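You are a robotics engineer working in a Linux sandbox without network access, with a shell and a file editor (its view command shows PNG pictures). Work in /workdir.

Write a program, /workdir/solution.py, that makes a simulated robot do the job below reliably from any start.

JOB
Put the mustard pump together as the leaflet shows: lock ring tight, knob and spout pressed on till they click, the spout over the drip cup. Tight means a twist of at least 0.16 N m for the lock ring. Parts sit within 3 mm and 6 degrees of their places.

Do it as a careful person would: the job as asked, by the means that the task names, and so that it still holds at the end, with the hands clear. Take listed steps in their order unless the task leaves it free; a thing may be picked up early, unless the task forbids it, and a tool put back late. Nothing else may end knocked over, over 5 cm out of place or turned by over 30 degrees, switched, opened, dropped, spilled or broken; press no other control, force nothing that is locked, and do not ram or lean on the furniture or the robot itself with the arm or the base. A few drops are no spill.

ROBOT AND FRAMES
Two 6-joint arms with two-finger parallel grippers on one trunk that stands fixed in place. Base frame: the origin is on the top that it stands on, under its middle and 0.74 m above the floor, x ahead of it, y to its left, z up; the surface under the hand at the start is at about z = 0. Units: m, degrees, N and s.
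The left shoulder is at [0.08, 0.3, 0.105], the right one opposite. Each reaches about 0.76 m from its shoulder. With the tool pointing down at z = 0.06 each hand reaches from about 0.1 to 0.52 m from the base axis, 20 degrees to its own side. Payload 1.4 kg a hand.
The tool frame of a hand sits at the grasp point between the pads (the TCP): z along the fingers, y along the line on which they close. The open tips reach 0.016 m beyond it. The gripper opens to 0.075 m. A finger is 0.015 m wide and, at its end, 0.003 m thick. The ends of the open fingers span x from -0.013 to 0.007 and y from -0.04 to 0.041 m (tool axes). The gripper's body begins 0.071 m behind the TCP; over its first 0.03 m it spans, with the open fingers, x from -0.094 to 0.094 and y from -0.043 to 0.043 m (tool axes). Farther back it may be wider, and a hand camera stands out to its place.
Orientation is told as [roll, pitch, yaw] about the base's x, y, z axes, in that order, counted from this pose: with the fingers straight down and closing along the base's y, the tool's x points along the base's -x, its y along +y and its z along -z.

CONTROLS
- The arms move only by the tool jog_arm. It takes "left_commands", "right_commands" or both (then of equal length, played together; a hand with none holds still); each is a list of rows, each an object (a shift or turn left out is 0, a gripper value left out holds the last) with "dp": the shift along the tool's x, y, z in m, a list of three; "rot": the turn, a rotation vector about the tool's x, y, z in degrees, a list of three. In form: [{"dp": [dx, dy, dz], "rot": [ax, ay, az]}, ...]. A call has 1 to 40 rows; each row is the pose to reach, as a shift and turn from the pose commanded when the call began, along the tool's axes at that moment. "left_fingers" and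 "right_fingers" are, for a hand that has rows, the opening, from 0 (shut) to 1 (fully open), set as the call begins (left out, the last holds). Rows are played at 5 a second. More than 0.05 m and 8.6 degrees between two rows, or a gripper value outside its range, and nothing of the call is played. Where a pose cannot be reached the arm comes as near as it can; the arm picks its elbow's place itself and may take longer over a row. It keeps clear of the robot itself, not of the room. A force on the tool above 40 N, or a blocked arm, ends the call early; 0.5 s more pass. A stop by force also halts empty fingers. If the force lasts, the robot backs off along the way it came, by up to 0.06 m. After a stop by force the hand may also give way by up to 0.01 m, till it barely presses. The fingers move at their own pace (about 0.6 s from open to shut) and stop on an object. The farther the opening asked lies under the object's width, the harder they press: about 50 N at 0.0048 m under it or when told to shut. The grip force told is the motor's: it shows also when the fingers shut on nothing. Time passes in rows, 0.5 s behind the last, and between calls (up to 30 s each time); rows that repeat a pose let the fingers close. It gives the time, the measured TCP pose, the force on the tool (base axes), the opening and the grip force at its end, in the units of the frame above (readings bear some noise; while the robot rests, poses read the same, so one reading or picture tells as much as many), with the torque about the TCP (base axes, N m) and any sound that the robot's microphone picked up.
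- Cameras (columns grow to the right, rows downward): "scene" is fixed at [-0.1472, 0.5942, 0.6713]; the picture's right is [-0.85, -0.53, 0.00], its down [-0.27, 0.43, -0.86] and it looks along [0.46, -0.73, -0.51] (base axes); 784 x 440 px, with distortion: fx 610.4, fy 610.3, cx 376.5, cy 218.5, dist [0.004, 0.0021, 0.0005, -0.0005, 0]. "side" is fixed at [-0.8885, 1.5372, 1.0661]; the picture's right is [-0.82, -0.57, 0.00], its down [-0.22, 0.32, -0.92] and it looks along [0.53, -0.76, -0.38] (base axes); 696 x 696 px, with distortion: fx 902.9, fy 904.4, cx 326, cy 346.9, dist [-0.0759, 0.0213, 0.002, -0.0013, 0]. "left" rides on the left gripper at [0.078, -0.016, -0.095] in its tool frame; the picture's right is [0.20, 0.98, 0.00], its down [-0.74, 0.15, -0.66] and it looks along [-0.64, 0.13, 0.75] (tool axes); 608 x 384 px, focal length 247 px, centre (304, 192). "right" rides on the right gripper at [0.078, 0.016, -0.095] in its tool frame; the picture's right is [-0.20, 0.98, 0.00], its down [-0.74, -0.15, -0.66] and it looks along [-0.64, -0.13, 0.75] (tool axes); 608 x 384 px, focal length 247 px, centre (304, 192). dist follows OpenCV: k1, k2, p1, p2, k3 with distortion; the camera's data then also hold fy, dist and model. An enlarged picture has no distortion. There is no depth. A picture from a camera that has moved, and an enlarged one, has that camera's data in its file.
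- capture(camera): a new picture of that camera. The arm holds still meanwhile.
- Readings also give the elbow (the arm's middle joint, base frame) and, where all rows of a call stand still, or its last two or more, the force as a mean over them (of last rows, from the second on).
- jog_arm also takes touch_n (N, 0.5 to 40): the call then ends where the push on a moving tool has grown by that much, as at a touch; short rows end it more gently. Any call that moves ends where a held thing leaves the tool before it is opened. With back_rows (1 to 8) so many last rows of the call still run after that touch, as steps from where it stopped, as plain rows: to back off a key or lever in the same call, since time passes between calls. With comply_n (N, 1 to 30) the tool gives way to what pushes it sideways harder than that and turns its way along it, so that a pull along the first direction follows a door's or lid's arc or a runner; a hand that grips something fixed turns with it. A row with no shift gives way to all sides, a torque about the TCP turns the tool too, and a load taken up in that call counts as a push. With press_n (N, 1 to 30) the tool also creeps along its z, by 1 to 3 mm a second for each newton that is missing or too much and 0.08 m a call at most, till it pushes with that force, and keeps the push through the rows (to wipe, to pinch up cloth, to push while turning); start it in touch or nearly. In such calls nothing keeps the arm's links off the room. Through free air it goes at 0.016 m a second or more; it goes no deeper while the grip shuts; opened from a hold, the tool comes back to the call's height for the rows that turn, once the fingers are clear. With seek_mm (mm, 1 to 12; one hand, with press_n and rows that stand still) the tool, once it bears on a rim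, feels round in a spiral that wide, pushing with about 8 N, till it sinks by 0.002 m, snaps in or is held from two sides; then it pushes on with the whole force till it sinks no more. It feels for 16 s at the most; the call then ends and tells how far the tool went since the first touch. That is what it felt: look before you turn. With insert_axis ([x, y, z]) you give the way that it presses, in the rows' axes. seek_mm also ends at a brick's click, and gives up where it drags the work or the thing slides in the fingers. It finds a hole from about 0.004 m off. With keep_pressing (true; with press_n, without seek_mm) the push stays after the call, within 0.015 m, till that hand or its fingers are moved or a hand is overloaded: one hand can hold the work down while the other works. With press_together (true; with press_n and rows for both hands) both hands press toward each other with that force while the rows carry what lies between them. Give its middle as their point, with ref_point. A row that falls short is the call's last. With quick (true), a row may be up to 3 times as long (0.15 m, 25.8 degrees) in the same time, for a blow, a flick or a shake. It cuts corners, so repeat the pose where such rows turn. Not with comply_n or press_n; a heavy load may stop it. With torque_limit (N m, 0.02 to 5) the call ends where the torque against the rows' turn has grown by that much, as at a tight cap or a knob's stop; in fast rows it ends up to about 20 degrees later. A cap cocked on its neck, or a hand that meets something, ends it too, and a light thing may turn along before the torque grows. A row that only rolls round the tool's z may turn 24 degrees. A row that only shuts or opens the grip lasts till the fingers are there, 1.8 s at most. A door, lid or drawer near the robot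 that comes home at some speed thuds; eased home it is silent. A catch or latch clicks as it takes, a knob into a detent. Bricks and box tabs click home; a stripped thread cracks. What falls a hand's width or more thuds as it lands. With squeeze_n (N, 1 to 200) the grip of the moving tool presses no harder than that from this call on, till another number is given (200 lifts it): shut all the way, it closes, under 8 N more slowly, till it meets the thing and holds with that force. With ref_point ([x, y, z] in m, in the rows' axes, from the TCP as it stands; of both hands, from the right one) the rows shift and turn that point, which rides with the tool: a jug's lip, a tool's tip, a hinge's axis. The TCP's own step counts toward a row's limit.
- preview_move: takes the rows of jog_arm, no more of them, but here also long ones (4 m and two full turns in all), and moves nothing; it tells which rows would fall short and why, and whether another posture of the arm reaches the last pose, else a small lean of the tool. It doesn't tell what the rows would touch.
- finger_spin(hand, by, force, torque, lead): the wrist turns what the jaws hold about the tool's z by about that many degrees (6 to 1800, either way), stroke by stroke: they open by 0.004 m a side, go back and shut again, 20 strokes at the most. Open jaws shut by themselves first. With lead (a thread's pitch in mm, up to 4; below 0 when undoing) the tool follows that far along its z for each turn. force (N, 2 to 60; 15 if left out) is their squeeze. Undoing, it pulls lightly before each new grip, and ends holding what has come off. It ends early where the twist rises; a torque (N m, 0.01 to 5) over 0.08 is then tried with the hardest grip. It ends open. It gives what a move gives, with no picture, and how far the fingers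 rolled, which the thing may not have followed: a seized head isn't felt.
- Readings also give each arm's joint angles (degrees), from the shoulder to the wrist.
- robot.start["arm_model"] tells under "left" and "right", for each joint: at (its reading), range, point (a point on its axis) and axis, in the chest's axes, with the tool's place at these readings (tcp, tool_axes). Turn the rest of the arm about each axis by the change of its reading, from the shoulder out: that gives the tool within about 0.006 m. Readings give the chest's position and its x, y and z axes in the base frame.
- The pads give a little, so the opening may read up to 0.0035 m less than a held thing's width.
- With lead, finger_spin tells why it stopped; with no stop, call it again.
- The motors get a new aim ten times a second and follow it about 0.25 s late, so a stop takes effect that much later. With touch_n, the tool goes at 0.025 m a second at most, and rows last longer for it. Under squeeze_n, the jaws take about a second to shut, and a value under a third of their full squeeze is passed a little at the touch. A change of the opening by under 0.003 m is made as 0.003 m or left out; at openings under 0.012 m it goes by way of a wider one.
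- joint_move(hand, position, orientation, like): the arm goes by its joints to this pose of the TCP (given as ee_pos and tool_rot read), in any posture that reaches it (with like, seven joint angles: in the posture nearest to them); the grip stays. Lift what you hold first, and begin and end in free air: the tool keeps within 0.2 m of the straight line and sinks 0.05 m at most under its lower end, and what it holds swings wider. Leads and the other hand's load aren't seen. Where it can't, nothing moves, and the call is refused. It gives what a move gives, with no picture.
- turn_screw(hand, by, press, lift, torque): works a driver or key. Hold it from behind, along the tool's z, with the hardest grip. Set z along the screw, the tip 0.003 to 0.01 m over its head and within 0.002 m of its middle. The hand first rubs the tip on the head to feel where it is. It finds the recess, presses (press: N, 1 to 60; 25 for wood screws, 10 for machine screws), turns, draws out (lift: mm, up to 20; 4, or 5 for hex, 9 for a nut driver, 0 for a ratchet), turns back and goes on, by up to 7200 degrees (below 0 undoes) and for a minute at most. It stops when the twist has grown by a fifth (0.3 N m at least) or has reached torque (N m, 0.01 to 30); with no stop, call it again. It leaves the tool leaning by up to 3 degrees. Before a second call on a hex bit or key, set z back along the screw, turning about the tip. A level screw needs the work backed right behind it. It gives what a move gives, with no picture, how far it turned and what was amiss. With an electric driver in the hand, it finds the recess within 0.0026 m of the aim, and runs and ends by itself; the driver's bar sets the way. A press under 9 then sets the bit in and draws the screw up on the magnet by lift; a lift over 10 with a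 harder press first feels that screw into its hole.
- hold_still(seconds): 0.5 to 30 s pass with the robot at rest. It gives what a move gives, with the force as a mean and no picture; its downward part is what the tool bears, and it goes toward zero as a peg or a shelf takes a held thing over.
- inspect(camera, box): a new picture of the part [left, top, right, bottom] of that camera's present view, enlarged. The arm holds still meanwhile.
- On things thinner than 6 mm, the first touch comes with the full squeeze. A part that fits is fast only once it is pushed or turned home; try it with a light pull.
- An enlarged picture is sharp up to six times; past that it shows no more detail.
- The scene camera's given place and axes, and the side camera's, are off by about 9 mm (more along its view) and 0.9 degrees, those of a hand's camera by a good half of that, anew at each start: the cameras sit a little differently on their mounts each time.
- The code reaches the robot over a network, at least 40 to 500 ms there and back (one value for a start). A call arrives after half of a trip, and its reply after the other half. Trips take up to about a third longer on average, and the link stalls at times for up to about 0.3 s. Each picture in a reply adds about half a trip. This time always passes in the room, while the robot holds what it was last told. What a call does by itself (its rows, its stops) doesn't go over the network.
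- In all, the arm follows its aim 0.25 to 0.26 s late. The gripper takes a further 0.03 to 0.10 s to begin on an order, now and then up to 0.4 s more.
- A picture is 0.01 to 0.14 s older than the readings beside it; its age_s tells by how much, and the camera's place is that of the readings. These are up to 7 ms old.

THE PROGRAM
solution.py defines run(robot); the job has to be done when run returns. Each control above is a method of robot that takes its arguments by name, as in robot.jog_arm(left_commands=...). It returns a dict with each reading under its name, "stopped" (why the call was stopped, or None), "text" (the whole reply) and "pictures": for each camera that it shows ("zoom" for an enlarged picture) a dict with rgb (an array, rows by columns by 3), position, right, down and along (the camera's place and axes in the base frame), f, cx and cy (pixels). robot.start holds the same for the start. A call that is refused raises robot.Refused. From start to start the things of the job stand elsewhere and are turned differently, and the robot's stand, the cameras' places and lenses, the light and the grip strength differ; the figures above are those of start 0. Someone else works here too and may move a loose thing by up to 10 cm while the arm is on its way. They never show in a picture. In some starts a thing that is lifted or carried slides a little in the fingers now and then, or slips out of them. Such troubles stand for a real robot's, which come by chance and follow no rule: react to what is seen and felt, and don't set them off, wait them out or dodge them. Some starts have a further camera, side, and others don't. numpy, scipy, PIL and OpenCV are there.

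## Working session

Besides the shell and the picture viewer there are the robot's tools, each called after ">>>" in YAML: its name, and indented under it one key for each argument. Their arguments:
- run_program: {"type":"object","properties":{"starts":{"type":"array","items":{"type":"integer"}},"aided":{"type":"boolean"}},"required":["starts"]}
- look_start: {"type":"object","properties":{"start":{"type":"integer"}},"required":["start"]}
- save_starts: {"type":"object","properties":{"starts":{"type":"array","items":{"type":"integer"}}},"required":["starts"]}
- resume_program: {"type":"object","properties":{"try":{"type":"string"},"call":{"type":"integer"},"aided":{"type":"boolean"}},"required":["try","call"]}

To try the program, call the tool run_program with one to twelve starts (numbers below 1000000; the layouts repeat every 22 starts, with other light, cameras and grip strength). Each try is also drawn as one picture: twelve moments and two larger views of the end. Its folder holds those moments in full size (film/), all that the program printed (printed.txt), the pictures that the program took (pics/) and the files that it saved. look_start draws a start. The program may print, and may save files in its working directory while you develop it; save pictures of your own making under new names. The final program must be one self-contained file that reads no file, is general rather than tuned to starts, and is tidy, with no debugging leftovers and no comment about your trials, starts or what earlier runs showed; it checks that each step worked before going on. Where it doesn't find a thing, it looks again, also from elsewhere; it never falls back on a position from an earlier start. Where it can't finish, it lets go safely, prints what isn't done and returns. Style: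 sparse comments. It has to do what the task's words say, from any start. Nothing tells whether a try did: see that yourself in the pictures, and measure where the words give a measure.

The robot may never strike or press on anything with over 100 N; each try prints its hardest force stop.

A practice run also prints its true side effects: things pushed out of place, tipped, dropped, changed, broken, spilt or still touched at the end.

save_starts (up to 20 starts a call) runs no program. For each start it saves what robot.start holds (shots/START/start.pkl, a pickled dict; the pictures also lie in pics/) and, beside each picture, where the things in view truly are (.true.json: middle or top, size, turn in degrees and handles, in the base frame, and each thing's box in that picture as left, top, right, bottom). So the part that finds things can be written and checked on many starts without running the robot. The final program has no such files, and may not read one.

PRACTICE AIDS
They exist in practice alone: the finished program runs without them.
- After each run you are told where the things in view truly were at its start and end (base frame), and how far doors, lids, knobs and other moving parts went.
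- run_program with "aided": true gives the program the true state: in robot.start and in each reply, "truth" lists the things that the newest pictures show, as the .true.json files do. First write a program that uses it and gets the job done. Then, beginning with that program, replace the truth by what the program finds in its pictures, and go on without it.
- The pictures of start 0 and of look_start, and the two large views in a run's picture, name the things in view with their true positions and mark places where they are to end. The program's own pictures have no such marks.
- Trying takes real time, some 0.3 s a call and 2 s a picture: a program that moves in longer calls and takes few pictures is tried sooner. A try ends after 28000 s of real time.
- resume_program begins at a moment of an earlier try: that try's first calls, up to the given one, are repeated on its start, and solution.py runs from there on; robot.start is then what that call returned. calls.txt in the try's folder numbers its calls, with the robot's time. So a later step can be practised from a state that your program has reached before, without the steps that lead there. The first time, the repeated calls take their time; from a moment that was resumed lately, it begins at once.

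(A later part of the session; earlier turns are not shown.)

View /workdir/runs/073_start353/film.png

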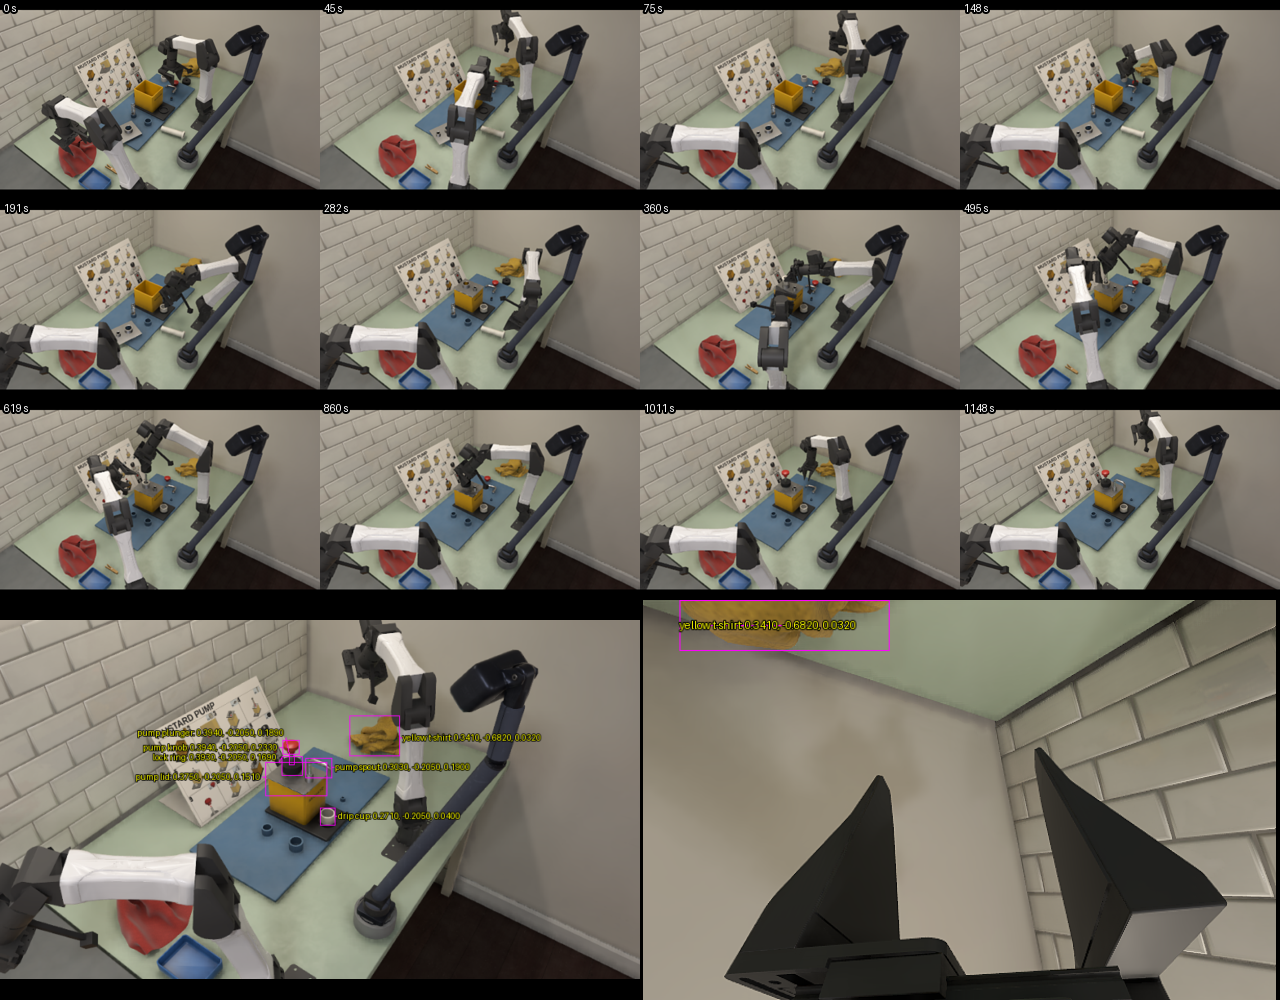

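View /workdir/runs/073_start340/film.png

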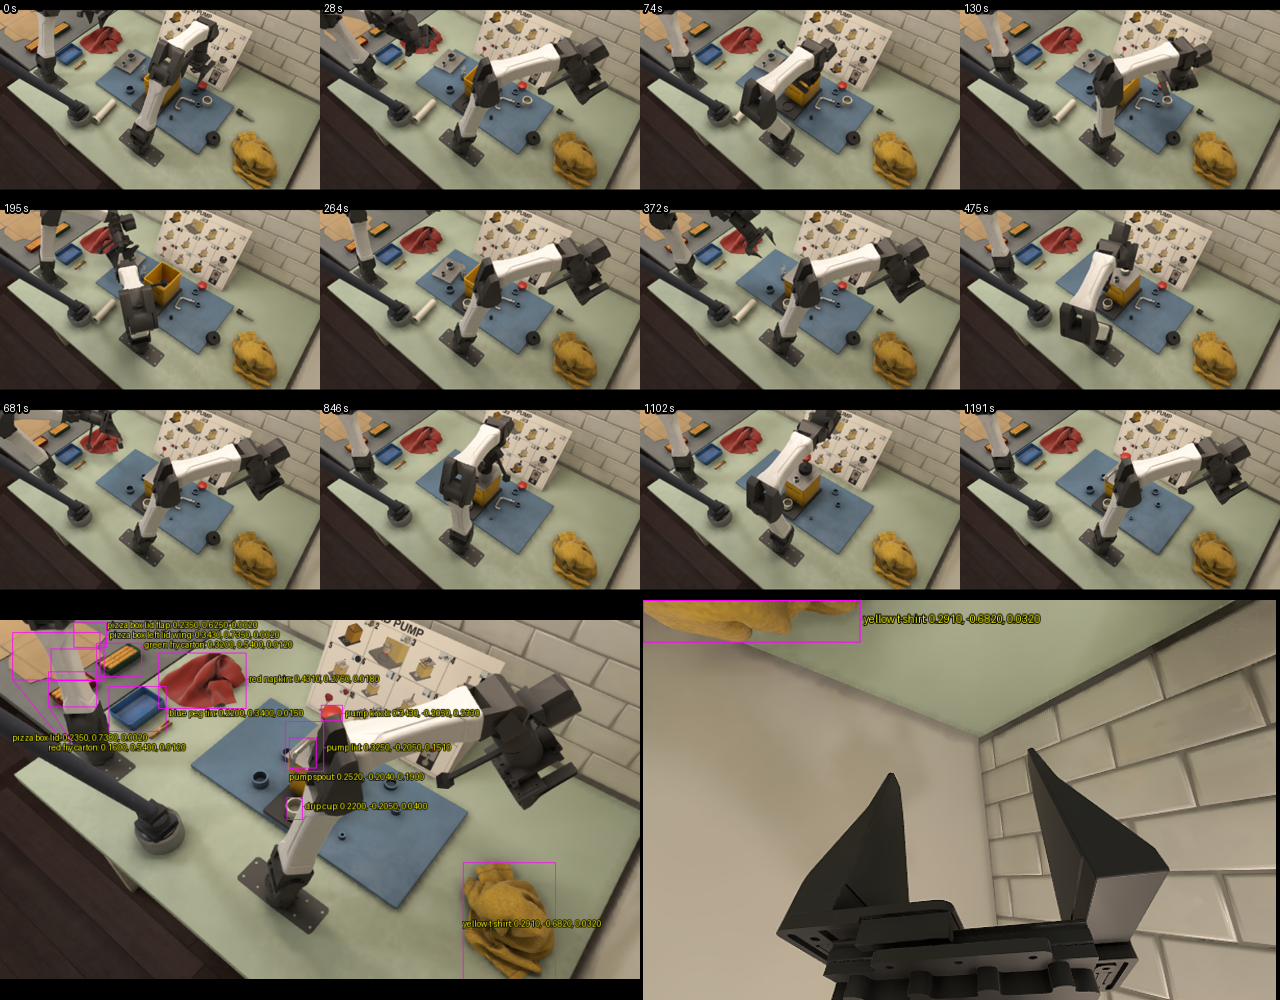

